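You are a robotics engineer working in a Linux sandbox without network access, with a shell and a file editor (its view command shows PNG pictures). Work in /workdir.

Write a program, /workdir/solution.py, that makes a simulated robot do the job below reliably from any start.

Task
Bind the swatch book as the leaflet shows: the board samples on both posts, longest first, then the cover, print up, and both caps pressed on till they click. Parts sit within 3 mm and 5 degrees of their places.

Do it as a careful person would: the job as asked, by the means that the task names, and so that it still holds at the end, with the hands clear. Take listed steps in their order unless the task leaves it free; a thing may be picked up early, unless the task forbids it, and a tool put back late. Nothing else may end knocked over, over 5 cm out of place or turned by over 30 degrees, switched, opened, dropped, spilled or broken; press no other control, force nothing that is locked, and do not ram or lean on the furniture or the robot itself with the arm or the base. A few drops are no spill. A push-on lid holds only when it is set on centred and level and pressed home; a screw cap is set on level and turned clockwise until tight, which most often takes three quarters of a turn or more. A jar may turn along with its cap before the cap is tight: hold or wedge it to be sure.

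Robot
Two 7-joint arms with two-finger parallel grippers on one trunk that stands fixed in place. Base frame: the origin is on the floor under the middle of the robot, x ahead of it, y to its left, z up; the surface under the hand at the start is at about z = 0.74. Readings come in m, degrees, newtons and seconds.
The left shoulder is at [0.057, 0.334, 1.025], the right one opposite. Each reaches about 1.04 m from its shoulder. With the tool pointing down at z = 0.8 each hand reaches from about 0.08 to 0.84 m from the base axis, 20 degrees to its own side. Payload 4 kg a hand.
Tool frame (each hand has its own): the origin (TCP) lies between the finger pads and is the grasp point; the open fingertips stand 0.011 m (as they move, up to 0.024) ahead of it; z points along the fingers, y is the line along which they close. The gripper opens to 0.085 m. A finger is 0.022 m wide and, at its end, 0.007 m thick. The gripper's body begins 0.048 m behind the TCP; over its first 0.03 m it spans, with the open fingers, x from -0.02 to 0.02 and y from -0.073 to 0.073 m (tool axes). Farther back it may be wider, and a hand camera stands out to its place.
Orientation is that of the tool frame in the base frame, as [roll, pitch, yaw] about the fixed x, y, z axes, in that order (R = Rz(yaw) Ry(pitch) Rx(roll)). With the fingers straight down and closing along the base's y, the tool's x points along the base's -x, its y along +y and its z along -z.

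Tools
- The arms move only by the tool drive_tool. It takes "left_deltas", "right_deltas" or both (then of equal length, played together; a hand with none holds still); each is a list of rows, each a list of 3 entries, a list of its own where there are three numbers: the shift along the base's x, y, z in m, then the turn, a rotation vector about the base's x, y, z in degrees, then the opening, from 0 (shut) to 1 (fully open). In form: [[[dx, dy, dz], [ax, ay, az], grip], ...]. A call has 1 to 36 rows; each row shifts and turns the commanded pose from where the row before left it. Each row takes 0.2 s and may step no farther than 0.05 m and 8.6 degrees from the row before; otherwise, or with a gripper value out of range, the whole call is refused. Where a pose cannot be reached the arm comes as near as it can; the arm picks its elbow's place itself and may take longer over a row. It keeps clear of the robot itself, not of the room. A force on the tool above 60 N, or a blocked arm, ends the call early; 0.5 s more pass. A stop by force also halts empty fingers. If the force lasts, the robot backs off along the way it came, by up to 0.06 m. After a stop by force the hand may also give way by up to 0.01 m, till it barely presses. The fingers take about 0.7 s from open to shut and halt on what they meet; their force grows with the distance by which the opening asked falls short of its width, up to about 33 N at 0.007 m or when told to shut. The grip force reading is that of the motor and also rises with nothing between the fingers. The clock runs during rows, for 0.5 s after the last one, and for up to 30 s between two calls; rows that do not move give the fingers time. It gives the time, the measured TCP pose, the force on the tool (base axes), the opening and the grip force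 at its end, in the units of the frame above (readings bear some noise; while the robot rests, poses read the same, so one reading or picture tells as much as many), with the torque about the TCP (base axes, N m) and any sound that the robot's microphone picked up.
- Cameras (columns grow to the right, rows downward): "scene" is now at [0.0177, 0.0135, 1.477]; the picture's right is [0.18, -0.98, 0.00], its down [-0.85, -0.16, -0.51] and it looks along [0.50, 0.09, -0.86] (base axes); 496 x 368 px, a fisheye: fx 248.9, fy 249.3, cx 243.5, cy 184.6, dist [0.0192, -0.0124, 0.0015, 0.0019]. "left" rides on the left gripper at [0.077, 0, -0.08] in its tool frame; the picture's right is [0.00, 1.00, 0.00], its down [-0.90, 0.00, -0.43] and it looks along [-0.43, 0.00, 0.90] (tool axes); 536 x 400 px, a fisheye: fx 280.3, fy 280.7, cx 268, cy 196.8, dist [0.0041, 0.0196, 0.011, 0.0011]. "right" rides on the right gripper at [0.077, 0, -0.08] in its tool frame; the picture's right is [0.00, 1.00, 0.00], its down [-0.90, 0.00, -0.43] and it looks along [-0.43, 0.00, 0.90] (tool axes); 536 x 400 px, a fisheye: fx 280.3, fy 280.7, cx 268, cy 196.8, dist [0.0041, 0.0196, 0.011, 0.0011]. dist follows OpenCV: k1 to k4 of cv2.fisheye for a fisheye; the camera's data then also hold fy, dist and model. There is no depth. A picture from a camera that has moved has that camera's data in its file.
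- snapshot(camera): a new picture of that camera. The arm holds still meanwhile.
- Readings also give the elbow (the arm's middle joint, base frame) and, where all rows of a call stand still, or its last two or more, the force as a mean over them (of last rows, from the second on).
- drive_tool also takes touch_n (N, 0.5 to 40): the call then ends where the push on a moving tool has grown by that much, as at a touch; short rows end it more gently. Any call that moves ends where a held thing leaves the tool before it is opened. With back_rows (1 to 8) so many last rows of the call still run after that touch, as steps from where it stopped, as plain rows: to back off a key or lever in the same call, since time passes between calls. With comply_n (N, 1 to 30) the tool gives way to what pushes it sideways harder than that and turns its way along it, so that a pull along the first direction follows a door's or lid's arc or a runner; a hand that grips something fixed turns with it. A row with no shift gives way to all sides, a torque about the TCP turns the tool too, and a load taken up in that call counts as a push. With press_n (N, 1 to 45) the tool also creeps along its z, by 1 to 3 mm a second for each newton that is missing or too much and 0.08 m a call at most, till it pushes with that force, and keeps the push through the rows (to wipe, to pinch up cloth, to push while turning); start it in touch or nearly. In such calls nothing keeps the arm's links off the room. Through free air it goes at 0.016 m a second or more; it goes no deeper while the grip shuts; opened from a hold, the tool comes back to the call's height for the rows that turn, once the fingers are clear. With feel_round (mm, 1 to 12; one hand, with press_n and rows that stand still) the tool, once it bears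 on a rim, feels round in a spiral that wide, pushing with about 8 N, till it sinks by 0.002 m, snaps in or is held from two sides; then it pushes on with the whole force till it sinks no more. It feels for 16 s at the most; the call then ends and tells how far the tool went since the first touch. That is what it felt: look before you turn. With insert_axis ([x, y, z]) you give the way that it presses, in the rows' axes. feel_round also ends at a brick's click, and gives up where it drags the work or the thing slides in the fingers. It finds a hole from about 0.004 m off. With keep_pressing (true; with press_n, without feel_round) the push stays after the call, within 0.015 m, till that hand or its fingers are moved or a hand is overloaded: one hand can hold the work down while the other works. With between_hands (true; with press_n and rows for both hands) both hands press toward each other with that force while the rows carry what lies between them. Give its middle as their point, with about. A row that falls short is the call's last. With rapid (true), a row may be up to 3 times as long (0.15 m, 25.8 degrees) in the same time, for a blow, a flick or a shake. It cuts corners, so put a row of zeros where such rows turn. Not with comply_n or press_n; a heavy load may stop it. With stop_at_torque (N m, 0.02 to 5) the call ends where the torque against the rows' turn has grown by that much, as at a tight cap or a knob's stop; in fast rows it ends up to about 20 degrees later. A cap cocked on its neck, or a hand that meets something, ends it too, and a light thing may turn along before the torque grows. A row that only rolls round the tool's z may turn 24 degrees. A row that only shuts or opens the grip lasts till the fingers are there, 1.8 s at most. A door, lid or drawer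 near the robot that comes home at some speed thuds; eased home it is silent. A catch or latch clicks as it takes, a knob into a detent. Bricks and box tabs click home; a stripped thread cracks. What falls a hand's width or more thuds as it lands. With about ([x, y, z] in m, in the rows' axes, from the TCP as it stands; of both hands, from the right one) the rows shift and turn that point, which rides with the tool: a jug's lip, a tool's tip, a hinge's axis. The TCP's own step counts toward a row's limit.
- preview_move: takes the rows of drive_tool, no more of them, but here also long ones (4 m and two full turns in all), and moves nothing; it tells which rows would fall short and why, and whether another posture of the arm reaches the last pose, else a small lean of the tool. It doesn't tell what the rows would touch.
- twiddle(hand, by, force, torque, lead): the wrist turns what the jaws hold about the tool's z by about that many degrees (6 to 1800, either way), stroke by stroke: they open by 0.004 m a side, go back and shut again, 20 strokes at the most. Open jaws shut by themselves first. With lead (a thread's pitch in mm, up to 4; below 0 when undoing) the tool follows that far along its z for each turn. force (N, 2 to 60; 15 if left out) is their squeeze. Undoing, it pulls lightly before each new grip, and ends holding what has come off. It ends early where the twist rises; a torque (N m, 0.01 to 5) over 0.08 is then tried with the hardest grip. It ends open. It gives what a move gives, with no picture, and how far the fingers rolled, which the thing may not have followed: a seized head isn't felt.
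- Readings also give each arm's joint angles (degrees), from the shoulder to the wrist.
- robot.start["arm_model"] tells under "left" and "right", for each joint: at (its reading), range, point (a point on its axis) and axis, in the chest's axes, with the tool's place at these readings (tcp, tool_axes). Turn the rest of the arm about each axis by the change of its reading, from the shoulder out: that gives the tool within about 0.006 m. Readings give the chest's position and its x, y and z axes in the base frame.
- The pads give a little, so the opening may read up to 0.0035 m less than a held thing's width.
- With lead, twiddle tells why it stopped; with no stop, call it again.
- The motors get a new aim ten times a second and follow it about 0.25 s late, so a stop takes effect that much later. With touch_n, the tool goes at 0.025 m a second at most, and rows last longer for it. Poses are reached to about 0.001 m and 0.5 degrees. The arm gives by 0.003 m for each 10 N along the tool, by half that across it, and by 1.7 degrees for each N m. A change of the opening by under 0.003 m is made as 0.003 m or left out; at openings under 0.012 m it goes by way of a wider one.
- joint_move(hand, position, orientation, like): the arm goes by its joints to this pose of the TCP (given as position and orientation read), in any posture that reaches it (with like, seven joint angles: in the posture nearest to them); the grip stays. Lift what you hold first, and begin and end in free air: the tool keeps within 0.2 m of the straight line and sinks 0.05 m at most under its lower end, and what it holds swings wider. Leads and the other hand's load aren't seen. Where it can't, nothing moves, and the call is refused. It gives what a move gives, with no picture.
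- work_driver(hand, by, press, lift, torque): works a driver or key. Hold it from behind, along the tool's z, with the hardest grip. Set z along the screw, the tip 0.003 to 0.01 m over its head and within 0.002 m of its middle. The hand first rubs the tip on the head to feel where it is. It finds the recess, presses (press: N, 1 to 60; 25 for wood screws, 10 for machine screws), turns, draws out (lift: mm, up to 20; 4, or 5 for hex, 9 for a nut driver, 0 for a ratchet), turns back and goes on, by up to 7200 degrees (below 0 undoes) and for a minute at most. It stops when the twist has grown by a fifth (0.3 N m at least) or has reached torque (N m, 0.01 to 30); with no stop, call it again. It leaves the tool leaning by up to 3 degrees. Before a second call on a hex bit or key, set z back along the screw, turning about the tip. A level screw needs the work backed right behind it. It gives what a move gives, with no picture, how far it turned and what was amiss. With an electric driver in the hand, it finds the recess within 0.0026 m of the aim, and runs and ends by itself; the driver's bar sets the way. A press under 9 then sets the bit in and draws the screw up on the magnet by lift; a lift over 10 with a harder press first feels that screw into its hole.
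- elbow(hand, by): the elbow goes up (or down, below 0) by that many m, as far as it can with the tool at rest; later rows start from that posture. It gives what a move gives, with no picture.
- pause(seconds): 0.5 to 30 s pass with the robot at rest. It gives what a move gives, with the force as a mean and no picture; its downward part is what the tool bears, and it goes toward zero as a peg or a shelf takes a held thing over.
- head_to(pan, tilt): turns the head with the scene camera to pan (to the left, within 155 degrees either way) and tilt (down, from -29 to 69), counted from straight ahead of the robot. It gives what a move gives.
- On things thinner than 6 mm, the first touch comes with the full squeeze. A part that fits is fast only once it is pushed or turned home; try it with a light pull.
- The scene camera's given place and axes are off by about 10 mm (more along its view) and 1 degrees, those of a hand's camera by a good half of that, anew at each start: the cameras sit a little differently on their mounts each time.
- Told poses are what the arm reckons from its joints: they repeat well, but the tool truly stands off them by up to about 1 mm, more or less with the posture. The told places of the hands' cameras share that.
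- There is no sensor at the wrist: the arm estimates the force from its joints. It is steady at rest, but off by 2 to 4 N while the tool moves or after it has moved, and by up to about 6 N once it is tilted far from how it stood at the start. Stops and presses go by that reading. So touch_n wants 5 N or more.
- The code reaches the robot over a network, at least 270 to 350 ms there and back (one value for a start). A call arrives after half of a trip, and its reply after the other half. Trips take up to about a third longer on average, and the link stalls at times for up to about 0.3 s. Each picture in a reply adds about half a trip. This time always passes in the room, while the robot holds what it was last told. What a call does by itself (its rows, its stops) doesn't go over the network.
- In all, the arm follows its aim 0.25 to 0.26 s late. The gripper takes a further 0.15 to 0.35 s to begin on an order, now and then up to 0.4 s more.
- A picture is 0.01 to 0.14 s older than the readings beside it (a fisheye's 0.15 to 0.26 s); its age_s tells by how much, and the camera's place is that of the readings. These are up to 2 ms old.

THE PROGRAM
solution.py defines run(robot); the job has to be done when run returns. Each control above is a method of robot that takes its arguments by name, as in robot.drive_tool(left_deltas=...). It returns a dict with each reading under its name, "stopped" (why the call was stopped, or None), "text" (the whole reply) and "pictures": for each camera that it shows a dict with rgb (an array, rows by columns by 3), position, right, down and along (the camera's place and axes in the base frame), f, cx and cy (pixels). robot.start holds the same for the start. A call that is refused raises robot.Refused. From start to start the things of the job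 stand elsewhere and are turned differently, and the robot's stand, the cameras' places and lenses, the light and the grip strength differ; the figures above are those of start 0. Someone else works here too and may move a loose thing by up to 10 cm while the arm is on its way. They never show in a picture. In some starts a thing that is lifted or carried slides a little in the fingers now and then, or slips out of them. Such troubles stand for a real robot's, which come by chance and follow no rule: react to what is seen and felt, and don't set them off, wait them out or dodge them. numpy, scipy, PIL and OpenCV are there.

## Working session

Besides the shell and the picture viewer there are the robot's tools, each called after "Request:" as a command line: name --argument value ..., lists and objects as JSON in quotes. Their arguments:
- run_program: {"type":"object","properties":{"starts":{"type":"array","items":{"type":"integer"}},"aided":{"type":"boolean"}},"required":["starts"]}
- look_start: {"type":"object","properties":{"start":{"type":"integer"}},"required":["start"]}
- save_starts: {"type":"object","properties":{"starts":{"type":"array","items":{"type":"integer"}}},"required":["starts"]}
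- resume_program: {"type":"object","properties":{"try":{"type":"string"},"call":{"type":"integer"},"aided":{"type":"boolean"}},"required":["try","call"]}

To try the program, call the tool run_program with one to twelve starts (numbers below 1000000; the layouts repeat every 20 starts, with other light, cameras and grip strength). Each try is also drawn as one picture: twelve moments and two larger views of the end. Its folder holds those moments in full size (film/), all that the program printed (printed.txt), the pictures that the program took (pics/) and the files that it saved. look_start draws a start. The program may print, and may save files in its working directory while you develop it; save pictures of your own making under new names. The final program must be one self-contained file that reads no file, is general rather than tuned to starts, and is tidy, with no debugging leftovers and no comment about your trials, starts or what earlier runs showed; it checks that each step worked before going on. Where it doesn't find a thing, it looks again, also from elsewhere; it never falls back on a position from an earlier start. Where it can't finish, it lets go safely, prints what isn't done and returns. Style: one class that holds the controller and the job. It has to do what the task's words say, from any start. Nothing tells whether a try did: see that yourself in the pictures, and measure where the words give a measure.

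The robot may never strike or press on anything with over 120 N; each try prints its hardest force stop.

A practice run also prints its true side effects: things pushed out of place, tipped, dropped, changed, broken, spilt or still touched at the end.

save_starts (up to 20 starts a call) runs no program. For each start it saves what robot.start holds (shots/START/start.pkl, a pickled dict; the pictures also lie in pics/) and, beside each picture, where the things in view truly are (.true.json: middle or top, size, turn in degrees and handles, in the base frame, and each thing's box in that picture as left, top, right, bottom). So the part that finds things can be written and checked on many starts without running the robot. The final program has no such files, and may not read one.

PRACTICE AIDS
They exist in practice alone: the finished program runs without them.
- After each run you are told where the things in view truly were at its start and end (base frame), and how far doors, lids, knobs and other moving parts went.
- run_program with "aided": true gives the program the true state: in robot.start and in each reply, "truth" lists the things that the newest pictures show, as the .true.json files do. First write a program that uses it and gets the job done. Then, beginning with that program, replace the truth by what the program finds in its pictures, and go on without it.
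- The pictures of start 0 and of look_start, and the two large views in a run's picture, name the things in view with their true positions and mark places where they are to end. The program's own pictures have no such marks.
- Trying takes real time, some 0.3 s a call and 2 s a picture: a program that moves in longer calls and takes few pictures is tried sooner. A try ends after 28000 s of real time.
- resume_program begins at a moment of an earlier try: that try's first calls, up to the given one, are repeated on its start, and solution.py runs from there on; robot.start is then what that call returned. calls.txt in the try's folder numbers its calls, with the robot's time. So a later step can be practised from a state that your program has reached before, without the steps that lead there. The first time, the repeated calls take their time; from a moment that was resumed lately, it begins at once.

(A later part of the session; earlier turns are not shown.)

Request:
run_program --starts '[6,11,1]' --aided true

```text
start 6: the program ran to its end; ended at 596 s after 353 calls; force stops 0; side effects: none; picture: runs/008_start6/film.png
truly, at the start (base frame, m): honeycomb board sample middle [0.347, 0.35, 0.761], turned -88.0 degrees; double wall board sample middle [0.547, 0.35, 0.759], turned -92.0 degrees; foam board sample middle [0.347, -0.15, 0.758], turned -89.0 degrees; red flute board sample middle [0.547, -0.15, 0.758], turned -91.0 degrees; grey chip board sample middle [0.447, 0.35, 0.758], turned -87.0 degrees; gold foil board sample middle [0.447, -0.15, 0.758], turned -93.0 degrees; swatch book cover middle [0.337, 0.13, 0.758], turned -90.0 degrees; post cap middle [0.409, 0.146, 0.755], turned 8.0 degrees; post cap middle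 [0.256, 0.201, 0.747], turned -46.0 degrees; swatch work board middle [0.447, 0.1, 0.748], turned -90.0 degrees; swatch book back middle [0.497, 0.1, 0.777], turned -90.0 degrees; yellow t-shirt middle [0.502, 0.809, 0.77], its own corners (two of the hem, then the upper outer ends) [[0.471, 0.796, 0.751], [0.496, 0.792, 0.741], [0.561, 0.724, 0.741], [0.478, 0.909, 0.742]], the middle of its top edge [0.547, 0.826, 0.742], 22% lying open
truly, at the end (base frame, m): honeycomb board sample middle [0.5, 0.1, 0.761], turned -91.0 degrees; double wall board sample middle [0.5, 0.112, 0.769], turned -91.0 degrees; foam board sample middle [0.501, 0.123, 0.775], turned -91.0 degrees; red flute board sample middle [0.501, 0.135, 0.78], turned -91.0 degrees; grey chip board sample middle [0.501, 0.148, 0.783], turned -91.0 degrees; gold foil board sample middle [0.5, 0.161, 0.787], turned -91.0 degrees; swatch book cover middle [0.501, 0.174, 0.792], turned -91.0 degrees; post cap middle [0.5, 0.146, 0.804], turned 8.0 degrees; post cap middle [0.501, 0.202, 0.804], turned 25.0 degrees; swatch work board middle [0.447, 0.1, 0.748], turned -90.0 degrees; swatch book back middle [0.499, 0.1, 0.777], turned -91.0 degrees
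The swatch book is bound.

start 11: the program ran to its end; ended at 543 s after 295 calls; force stops 0; side effects: none; picture: runs/008_start11/film.png
truly, at the start (base frame, m): honeycomb board sample middle [0.297, 0.35, 0.761], turned -88.0 degrees; double wall board sample middle [0.497, 0.35, 0.759], turned -92.0 degrees; foam board sample middle [0.297, -0.15, 0.758], turned -89.0 degrees; red flute board sample middle [0.497, -0.15, 0.758], turned -91.0 degrees; grey chip board sample middle [0.397, 0.35, 0.758], turned -87.0 degrees; gold foil board sample middle [0.397, -0.15, 0.758], turned -93.0 degrees; swatch book cover middle [0.287, 0.13, 0.758], turned -90.0 degrees; post cap middle [0.334, 0.021, 0.755], turned 89.0 degrees; post cap middle [0.571, -0.096, 0.749], turned 89.0 degrees; swatch book back middle [0.447, 0.1, 0.777], turned -90.0 degrees; swatch work board middle [0.397, 0.1, 0.748], turned -90.0 degrees; swatch book leaflet middle [0.734, 0.051, 0.873], turned -101.0 degrees
truly, at the end (base frame, m): honeycomb board sample middle [0.449, 0.1, 0.761], turned -91.0 degrees; double wall board sample middle [0.45, 0.111, 0.769], turned -90.0 degrees; foam board sample middle [0.45, 0.124, 0.775], turned -91.0 degrees; red flute board sample middle [0.45, 0.136, 0.78], turned -91.0 degrees; grey chip board sample middle [0.45, 0.148, 0.783], turned -90.0 degrees; gold foil board sample middle [0.45, 0.16, 0.787], turned -90.0 degrees; swatch book cover middle [0.45, 0.173, 0.792], turned -90.0 degrees; swatch book back middle [0.449, 0.1, 0.777], turned -91.0 degrees; swatch work board middle [0.397, 0.1, 0.748], turned -90.0 degrees
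The swatch book is bound.

start 1: the program ran to its end; ended at 468 s after 259 calls; force stops 0; side effects: none; picture: runs/008_start1/film.png
truly, at the start (base frame, m): honeycomb board sample middle [0.297, 0.25, 0.761], turned -88.0 degrees; double wall board sample middle [0.497, 0.25, 0.759], turned -92.0 degrees; foam board sample middle [0.297, -0.25, 0.758], turned -89.0 degrees; red flute board sample middle [0.497, -0.25, 0.758], turned -91.0 degrees; grey chip board sample middle [0.397, 0.25, 0.758], turned -87.0 degrees; gold foil board sample middle [0.397, -0.25, 0.758], turned -93.0 degrees; swatch book cover middle [0.287, 0.03, 0.758], turned -90.0 degrees; post cap middle [0.346, 0.064, 0.755], turned -128.0 degrees; post cap middle [0.554, -0.151, 0.755], turned 152.0 degrees; swatch book back middle [0.447, 0.0, 0.777], turned -90.0 degrees; swatch work board middle [0.397, 0.0, 0.748], turned -90.0 degrees; swatch book leaflet middle [0.687, 0.057, 0.873], turned -88.0 degrees
truly, at the end (base frame, m): honeycomb board sample middle [0.447, 0.0, 0.761], turned -89.0 degrees; double wall board sample middle [0.446, 0.012, 0.769], turned -90.0 degrees; foam board sample middle [0.445, 0.025, 0.775], turned -90.0 degrees; red flute board sample middle [0.445, 0.037, 0.78], turned -90.0 degrees; grey chip board sample middle [0.446, 0.048, 0.783], turned -89.0 degrees; gold foil board sample middle [0.446, 0.061, 0.787], turned -90.0 degrees; swatch book cover middle [0.446, 0.075, 0.792], turned -90.0 degrees; post cap middle [0.446, 0.046, 0.804], turned -128.0 degrees; yellow t-shirt middle [0.452, 0.709, 0.77], its own corners (two of the hem, then the upper outer ends) [[0.421, 0.696, 0.751], [0.446, 0.692, 0.741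], [0.511, 0.624, 0.741], [0.428, 0.809, 0.742]], the middle of its top edge [0.497, 0.726, 0.742], 22% lying open
The swatch book is bound.
```

```bash
cd /workdir; sed -n '/fit_cap_on/,$p' runs/008_start6/debug.txt | grep -v "snapshot\|find (back\|confirm_book" | sed 's/J\[.*\] {/{/; s/stopped in row/stop/; s/the force on the tool changed.*/touch/' | cut -c1-175 | head -130
```

```text
> fit_cap_on (0.028)
  #191 t339.1 l [427.6 135.8 981.5] [179.8   0.2  89.9] F[ 1.6  1.5 -0.2] gap 62.0 J[47, 19, 26, 98, -9, 65, -108]  
< caps_in (view) = ([409.6 146.3 754.8], [257.4 201.9 751.7]) 
  #193 t343.1 l [484.1  61.4 838.9] [-180.     0.1   90.4] F[1.1 0.9 1.5] gap 30.0 J[45, 40, 21, 93, -17, 51, -108]  
  #195 t345.2 l [409.7 146.7 840.2] [180.    0.2  89.9] F[ 1.9 -0.7  1. ] gap 30.0 J[43, 29, 21, 114, -16, 40, -102]  
< caps_in (view) = ([409.9 146.3 755.2], [257.4 201.6 750.3]) 
< inspect_cap ([409.6 146.3 754.8]) = ([410.0, 146.0, 755.1] h-0.0 l0.6, view) 
< caps_in (view) = ([410.5 145.7 755.8]) 
  #197 preview_move  ['every row is in reach']
  #198 t351.9 l [409.8 145.5 840. ] [180.   -0.4  89.8] F[ 1.9 -0.4  1.2] gap 30.0 J[44, 29, 22, 114, -16, 40, -102]  
  #199 t354.3 l [410.5 146.3 800.1] [-179.9    0.    89.9] F[1.9 1.  1.9] gap 30.0 {'touch_n': 6} 
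  #200 t355.5 l [409.3 146.2 800.6] [-180.     0.1   90.4] F[2.6 0.9 1.8] gap 30.0 J[41, 34, 19, 116, -19, 33, -99]  
  #201 t357.8 l [410.3 146.2 775.5] [-179.9    0.    89.9] F[ 2.  -0.1  1.7] gap 30.0 {'touch_n': 6} 
  #202 t359.4 l [410.3 146.1 775.8] [180.    0.1  89.9] F[ 2.1 -0.2  1.9] gap 17.6 J[39, 37, 17, 116, -21, 29, -97]  
  #203 t361.0 l [410.6 146.3 839.8] [180.    0.1  89.9] F[0.7 0.7 0.1] gap 17.6 J[43, 29, 22, 114, -16, 40, -101]  
< pick_cap ([410.0, 146.0, 755.1] h-0.0 l0.6, view) = True 
  #204 t362.3 l [434.8 144.6 839.7] [180.    0.   89.4] F[-0.4  1.3  0.7] gap 17.6 J[41, 31, 21, 110, -16, 42, -100]  
< measure_hold (view) = True [0.1, 0.4, -21.2] h90.1 l0.1
  #206 t364.9 l [499.9 146.2 845.3] [-180.     0.1   88.9] F[0.3 0.5 0.8] gap 17.6 J[36, 36, 21, 98, -17, 49, -97]  
< measure_hold (view) = True [0.3, 0.3, -21.4] h90.1 l0.2
  #208 t366.6 l [499.3 145.7 836.8] [-180.    -0.4   88.9] F[1.4 0.9 1.4] gap 17.6 J[37, 37, 21, 98, -17, 48, -97]  
< line_up ([28.0, 0.0, 67.5] h0.0 l0.0) = True [500.4, 173.9, 747.8] h-91.1 l0.0
  #209 t368.8 l [499.  145.5 824.9] [-180.    -0.4   88.9] F[0.8 1.6 2.7] gap 17.6 {'touch_n': 6} 
  #210 t370.3 l [499.1 145.5 824.9] [-180.    -0.4   88.9] F[0.8 1.6 2.5] gap 30.0 J[36, 38, 21, 98, -17, 46, -96]  
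  #211 t371.7 l [499.5 145.7 845.3] [-180.    -0.4   88.9] F[ 0.8  0.2 -0.9] gap 30.0 J[37, 37, 22, 97, -16, 49, -97]  
< set_cap (0.028) = True 
  #212 t372.9 l [499.8 135.5 849. ] [180.    0.   88.9] F[ 0.   1.9 -0.8] gap 30.0 J[38, 37, 22, 96, -17, 50, -98]  
< cap_on (0.028) = True 
> press_cap (0.028)
  #214 t375.1 l [499.7 135.7 849. ] [180.    0.1  88.9] F[ 0.   1.8 -0.7] gap 0.0 J[38, 37, 22, 96, -17, 50, -98]  
  #215 t376.4 l [500.  145.7 841.4] [180.    0.1  88.9] F[-0.5  0.5 -0.6] gap 0.0 J[36, 37, 21, 98, -17, 49, -96]  
  #216 t378.5 l [500.7 145.7 836.2] [180.    0.1  88.9] F[-0.7  0.9  0.3] gap 0.0 {'touch_n': 6} ["stop 6 (left hand): touch
  #217 t380.5 l [501.4 145.7 834.6] [179.6   0.1  89.3] F[-5.3  3.5 25.4] gap 0.0 {'press_n': 25} ['heard: snap']
  #218 t381.7 l [499.3 145.6 842.6] [-179.5   -0.1   88.7] F[ 0.4  1.4 -2. ] gap 0.0 J[36, 37, 21, 97, -17, 50, -97]  
  #219 t383.0 l [500.4 145.6 855.3] [179.9  -0.1  89.2] F[ 0.8  0.4 -2.6] gap 0.0 J[37, 36, 22, 97, -16, 51, -98]  
  #220 t384.6 l [500.4 145.7 855.1] [180.   -0.1  89.2] F[ 0.8  0.4 -2.6] gap 30.0 J[37, 36, 22, 97, -16, 51, -98]  
< press_cap (0.028) = None 
  #221 t385.8 l [500.1 135.5 849.7] [180.   -0.2  89.2] F[-0.2  1.7  1.1] gap 30.0 J[38, 37, 22, 96, -16, 50, -98]  
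< cap_on (0.028) = True 
< fit_cap_on (0.028) = None 
> fit_cap_on (-0.028)
  #223 t388.2 l [427.4 135.8 981.1] [179.7   0.1  89.7] F[1.8 0.5 0.2] gap 30.0 J[47, 19, 26, 98, -9, 65, -108]  
< caps_in (view) = ([256.8 201.6 750.8]) 
  #225 t392.1 l [331.9 116.2 839.3] [180.   -0.2  90.3] F[1.9 0.3 0.2] gap 30.0 J[54, 24, 20, 123, -14, 35, -114]  
  #227 t394.2 l [256.6 202.  840.1] [-179.9    0.3   89.8] F[1.2 0.4 0.8] gap 30.0 J[50, 14, 22, 142, -12, 26, -108]  
< caps_in (view) = () 
< inspect_cap ([256.8 201.6 750.8]) = None 
  #229 t400.3 l [429.  405.5 980.8] [-179.9    0.1   90.1] F[ 0.1  1.  -0.5] gap 30.0 J[16, 15, 36, 105, -9, 64, -68]  
< caps_in (view) = () 
  #231 t403.7 l [ 399.3  419.1 1019.7] [-180.     0.1   90.1] F[ 1.8  0.  -1.6] gap 30.0 J[17, 8, 37, 104, -5, 69, -69]  
  #232 t406.5 r [ 426.3 -133.8  980.8] [-179.8    0.1   90.1] F[-0.3 -1.9  0.2] gap 62.4 J[23, 19, -6, 97, 2, 65, 60]  
< caps_in (view) = () 
  #234 t411.5 r [ 399.6 -420.9 1019.9] [179.8   0.   90.1] F[-1.4 -0.7 -1.4] gap 62.4 J[-9, 8, 7, 103, -1, 69, 106]  
  #235 t415.8 l [ 473.5   73.2 1027.5] [-179.9    0.   -30.1] F[-0.4  1.7  0.2] gap 30.0 J[35, 25, 6, 77, -2, 78, 1]  
< caps_in (view) = ([261.6 198.7 756. ]) 
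  #237 t422.1 l [335.7 113.8 840.9] [179.9  -0.3  90.1] F[1.  1.  0.5] gap 30.0 J[60, 26, 28, 122, -20, 37, -108]  
  #239 t424.2 l [261.9 198.7 840. ] [179.8   0.2  89.9] F[ 0.1  0.4 -0.9] gap 30.0 J[58, 15, 30, 141, -17, 27, -103]  
< caps_in (view) = () 
< inspect_cap ([261.6 198.7 756. ]) = None 
  #241 t431.5 l [ 473.2  344.5 1028.5] [-179.8   -0.2  -29.9] F[ 0.1  0.2 -0.4] gap 30.0 J[16, 16, 24, 92, -7, 73, 39]  
< caps_in (view) = ([259.4 202.7 754.3]) 
  #243 t438.8 l [333.8 117.  839.8] [-179.9    0.1   90.1] F[-0.8  1.8  1.1] gap 30.0 J[65, 27, 36, 123, -26, 38, -101]  
  #245 t440.9 l [258.8 203.2 840.1] [-179.9    0.1   90. ] F[ 1.9  0.5 -1.4] gap 30.0 J[64, 16, 39, 142, -22, 28, -97]  
< caps_in (view) = () 
< inspect_cap ([259.4 202.7 754.3]) = None 
  #247 t447.0 l [ 399.8  419.9 1019.7] [180.    0.1  89.9] F[-0.7 -0.2  0.4] gap 30.0 J[35, 11, 59, 104, -10, 70, -62]  
  #248 t451.3 r [ 472.1 -197.1 1028.5] [180.   -0.1 -29.9] F[-3.9 -1.1 -1.3] gap 62.4 J[27, 18, 13, 88, -4, 74, -44]  
< caps_in (view) = () 
  #250 t457.1 r [ 400.  -419.3 1020.5] [-179.9    0.3   89.8] F[-0.6 -0.3 -0.1] gap 62.4 J[-9, 8, 7, 103, -1, 69, 106]  
< caps_in (view) = ([257.5 211.1 755.4]) 
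  #252 t460.2 r [ 400.2 -420.2 1019.6] [-179.9   -0.2   89.7] F[-0.4 -0.4 -0.1] gap 62.4 J[-9, 8, 7, 103, -1, 69, 106]  
  #253 t463.2 l [332.1 125.6 839.3] [180.   -0.2  89.8] F[ 0.4  1.5 -0.5] gap 30.0 J[67, 27, 40, 124, -28, 38, -97]  
  #255 t465.3 l [257.8 211.3 840.5] [179.9  -0.1  89.8] F[ 1.   0.4 -0.8] gap 30.0 J[67, 16, 44, 143, -23, 28, -93]  
< caps_in (view) = ([256.6 201.5 747. ]) 
< inspect_cap ([257.5 211.1 755.4]) = ([256.7, 201.3, 746.7] h180.0 l179.4, view) 
< caps_in (view) = ([257.3 201.2 747.8]) 
  #257 preview_move  ['left hand would fall short: row 2, 3 (row 2: joint 4, 7 at its end (1 is at the shoulder); short by 0.049 m and 0.0 degrees; no clear posture reaches th
  #258 preview_move  ['left hand would fall short: row 2, 3, 4 (row 2: joint 4, 7 at its end (1 is at the shoulder); short by 0.003 m and 8.0 degrees; no clear posture reaches
  #259 preview_move  ['left hand would fall short: row 2, 3, 4 (row 2: joint 4, 7 at its end (1 is at the shoulder); short by 0.005 m and 15.0 degrees; no clear posture reache
  #260 preview_move  ['left hand would fall short: row 2, 3, 4, 5 (row 2: joint 4 at its end (1 is at the shoulder); short by 0.002 m and 11.0 degrees; no clear posture reache
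  #261 preview_move  ['left hand would fall short: row 2, 3 (row 2: joint 4 at its end (1 is at the shoulder); short by 0.02 m and 0.0 degrees; no clear posture reaches the la
  #262 preview_move  ['left hand would fall short: row 2, 3, 4, 5 (row 2: joint 4, 7 at its end (1 is at the shoulder); short by 0.004 m and 14.0 degrees; no clear posture rea
  #263 preview_move  ['left hand would fall short: row 2, 3, 4, 5, 6 (row 2: joint 4, 7 at its end (1 is at the shoulder); short by 0.003 m and 6.0 degrees; no clear posture r
  #264 preview_move  ['every row is in reach']
  #265 t477.8 l [261.1 208.5 839.9] [-180.    15.2   60.3] F[-0.2  0.6 -0.4] gap 30.0 J[33, 18, 26, 140, -39, 36, -34]  
  #266 t480.7 l [260.9 208.6 791.8] [-179.9   15.1   59.9] F[1.9 0.4 0.5] gap 30.0 {'touch_n': 6} 
  #267 t481.9 l [260.8 207.7 791.4] [-179.9   15.1   59.9] F[1.8 1.2 0.3] gap 30.0 J[25, 27, 17, 143, -55, 27, -16]  
  #268 t484.1 l [257.3 203.5 767.5] [179.8  14.9  60.3] F[0.6 1.2 0.6] gap 30.0 {'touch_n': 6} 
  #269 t485.6 l [257.2 203.7 767.7] [179.9  14.6  60.4] F[0.6 1.1 0.5] gap 18.0 J[22, 32, 12, 145, -70, 22, -4]  
  #270 t487.2 l [257.7 203.4 839.6] [-180.    14.6   60.4] F[ 0.3  0.6 -1.8] gap 18.0 J[36, 17, 27, 141, -39, 35, -35]  
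< pick_cap ([256.7, 201.3, 746.7] h180.0 l179.4, view) = True 
> turn_cap (view)
< measure_hold (view) = False [-3.2, 0.5, -20.7] h-61.0 l165.6
  #272 preview_move  ['left hand would fall short: row 4, 5, 6, 7, 8, 9 (row 4: joint 4 at its end (1 is at the shoulder); short by 0.01 m and 14.0 degrees; another posture of
  #273 preview_move  ['left hand would fall short: row 4, 5, 6, 7, 8, 9 (row 4: joint 4 at its end (1 is at the shoulder); short by 0.007 m and 11.0 degrees; another posture o
  #274 preview_move  ['left hand would fall short: row 4, 5, 6, 7, 8, 9 (row 4: joint 4 at its end (1 is at the shoulder); short by 0.004 m and 7.0 degrees; another posture of
  #275 preview_move  ['left hand would fall short: row 4, 5, 6, 7, 8, 9 (row 4: joint 4 at its end (1 is at the shoulder); short by 0.004 m and 6.0 degrees; another posture of
  #276 preview_move  ['left hand would fall short: row 4, 5, 6, 7, 8, 9 (row 4: joint 4 at its end (1 is at the shoulder); short by 0.008 m and 11.0 degrees; another posture o
  #277 preview_move  ['left hand would fall short: row 4, 5, 6, 7, 8, 9 (row 4: joint 4 at its end (1 is at the shoulder); short by 0.013 m and 21.0 degrees; another posture o
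  #278 preview_move  ['left hand would fall short: row 4, 5, 6 (row 4: joint 4 at its end (1 is at the shoulder); short by 0.019 m and 16.0 degrees; no clear posture reaches t
  #279 preview_move  ['left hand would fall short: row 4, 5, 6 (row 4: joint 4 at its end (1 is at the shoulder); short by 0.011 m and 9.0 degrees; no clear posture reaches th
  #280 preview_move  ['left hand would fall short: row 4, 5, 6 (row 4: joint 4, 7 at its end (1 is at the shoulder); short by 0.004 m and 3.0 degrees; no clear posture reaches
  #281 preview_move  ['left hand would fall short: row 5, 6 (row 5: joint 7 at its end (1 is at the shoulder); short by 0.026 m and 19.0 degrees; no clear posture reaches the 
  #282 preview_move  ['left hand would fall short: row 4, 5, 6 (row 4: joint 4 at its end (1 is at the shoulder); short by 0.016 m and 12.0 degrees; no clear posture reaches t
  #283 preview_move  ['left hand would fall short: row 3, 4, 5, 6 (row 3: joint 4 at its end (1 is at the shoulder); short by 0.005 m and 6.0 degrees; no clear posture reaches
  #284 preview_move  ['every row is in reach']
  #285 t496.3 l [392.  180.9 795.8] [179.8 -59.9  90.1] F[-0.9  1.1 -0.2] gap 18.0 J[83, 78, 60, 89, -13, 77, -116]  
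  #286 t498.9 l [392.5 182.4 770.6] [-179.1  -60.    89.3] F[ 0.6  0.7 -0.9] gap 18.0 {'touch_n': 6} 
  #287 t500.4 l [392.4 181.7 770.8] [-179.2  -59.9   89.3] F[ 0.6  1.  -1.2] gap 30.0 J[82, 80, 59, 87, -14, 76, -117]  
  #288 t502.0 l [393.  164.3 839.6] [-179.2  -59.9   89.3] F[ 0.7  0.6 -1.6] gap 30.0 J[84, 74, 62, 86, -10, 82, -115]  
< turn_cap (view) = None 
  #289 t504.6 l [468.  116.8 839.4] [179.9   0.   90. ] F[-1.   0.2  0. ] gap 30.0 J[58, 42, 49, 102, -38, 54, -83]  
  #291 t506.7 l [392.8 201.1 840. ] [179.9   0.   90. ] F[0.9 0.5 0.1] gap 30.0 J[58, 32, 52, 122, -37, 44, -73]  
< caps_in (view) = () 
< inspect_cap ([393.2 201.2 763.4]) = None 
  #293 t511.3 l [428.4 135.3 980.8] [179.9  -0.1  90. ] F[-0.4  1.5 -0.9] gap 30.0 J[69, 26, 60, 98, -24, 70, -93]  
< caps_in (view) = ([394.8 198.7 753.1]) 
  #295 t514.9 l [469.4 113.8 839.6] [180.   -0.1  90. ] F[ 0.3  0.3 -0.9] gap 30.0 J[59, 42, 49, 101, -38, 55, -83]  
  #297 t517.0 l [394.1 198.5 840.2] [-179.7    0.2   90.1] F[2.1 0.4 0.7] gap 30.0 J[58, 32, 52, 121, -37, 44, -72]  
< caps_in (view) = ([395.3 198.5 756.1]) 
< inspect_cap ([394.8 198.7 753.1]) = ([395.7, 198.6, 756.5] h88.6 l87.5, view) 
< caps_in (view) = ([396.9 198.5 758. ]) 
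  #299 preview_move  ['every row is in reach']
  #300 t523.5 l [397.5 210.4 839.9] [-180.    14.6   85. ] F[ 0.8 -0.5 -0.2] gap 30.0 J[37, 29, 41, 124, -49, 47, -46]  
  #301 t526.0 l [396.1 210.2 799.7] [180.   15.1  85. ] F[ 2.  -0.1  1.5] gap 30.0 {'touch_n': 6} 
  #302 t527.2 l [397.2 210.1 800.1] [179.9  15.1  85. ] F[1.4 0.1 1.2] gap 30.0 J[32, 34, 36, 126, -57, 42, -37]  
  #303 t529.4 l [395.6 204.1 776.6] [179.9  15.1  85. ] F[1.2 0.  1.3] gap 30.0 {'touch_n': 6} 
  #304 t530.8 l [395.6 204.2 776.8] [179.9  15.1  85. ] F[0.9 0.1 1.1] gap 18.0 J[31, 38, 32, 126, -63, 39, -33]  
  #305 t532.5 l [395.5 204.5 839.9] [179.9  15.1  85. ] F[ 0.9 -0.7 -1.7] gap 18.0 J[38, 29, 41, 124, -50, 47, -46]  
< pick_cap ([395.7, 198.6, 756.5] h88.6 l87.5, view) = True 
```

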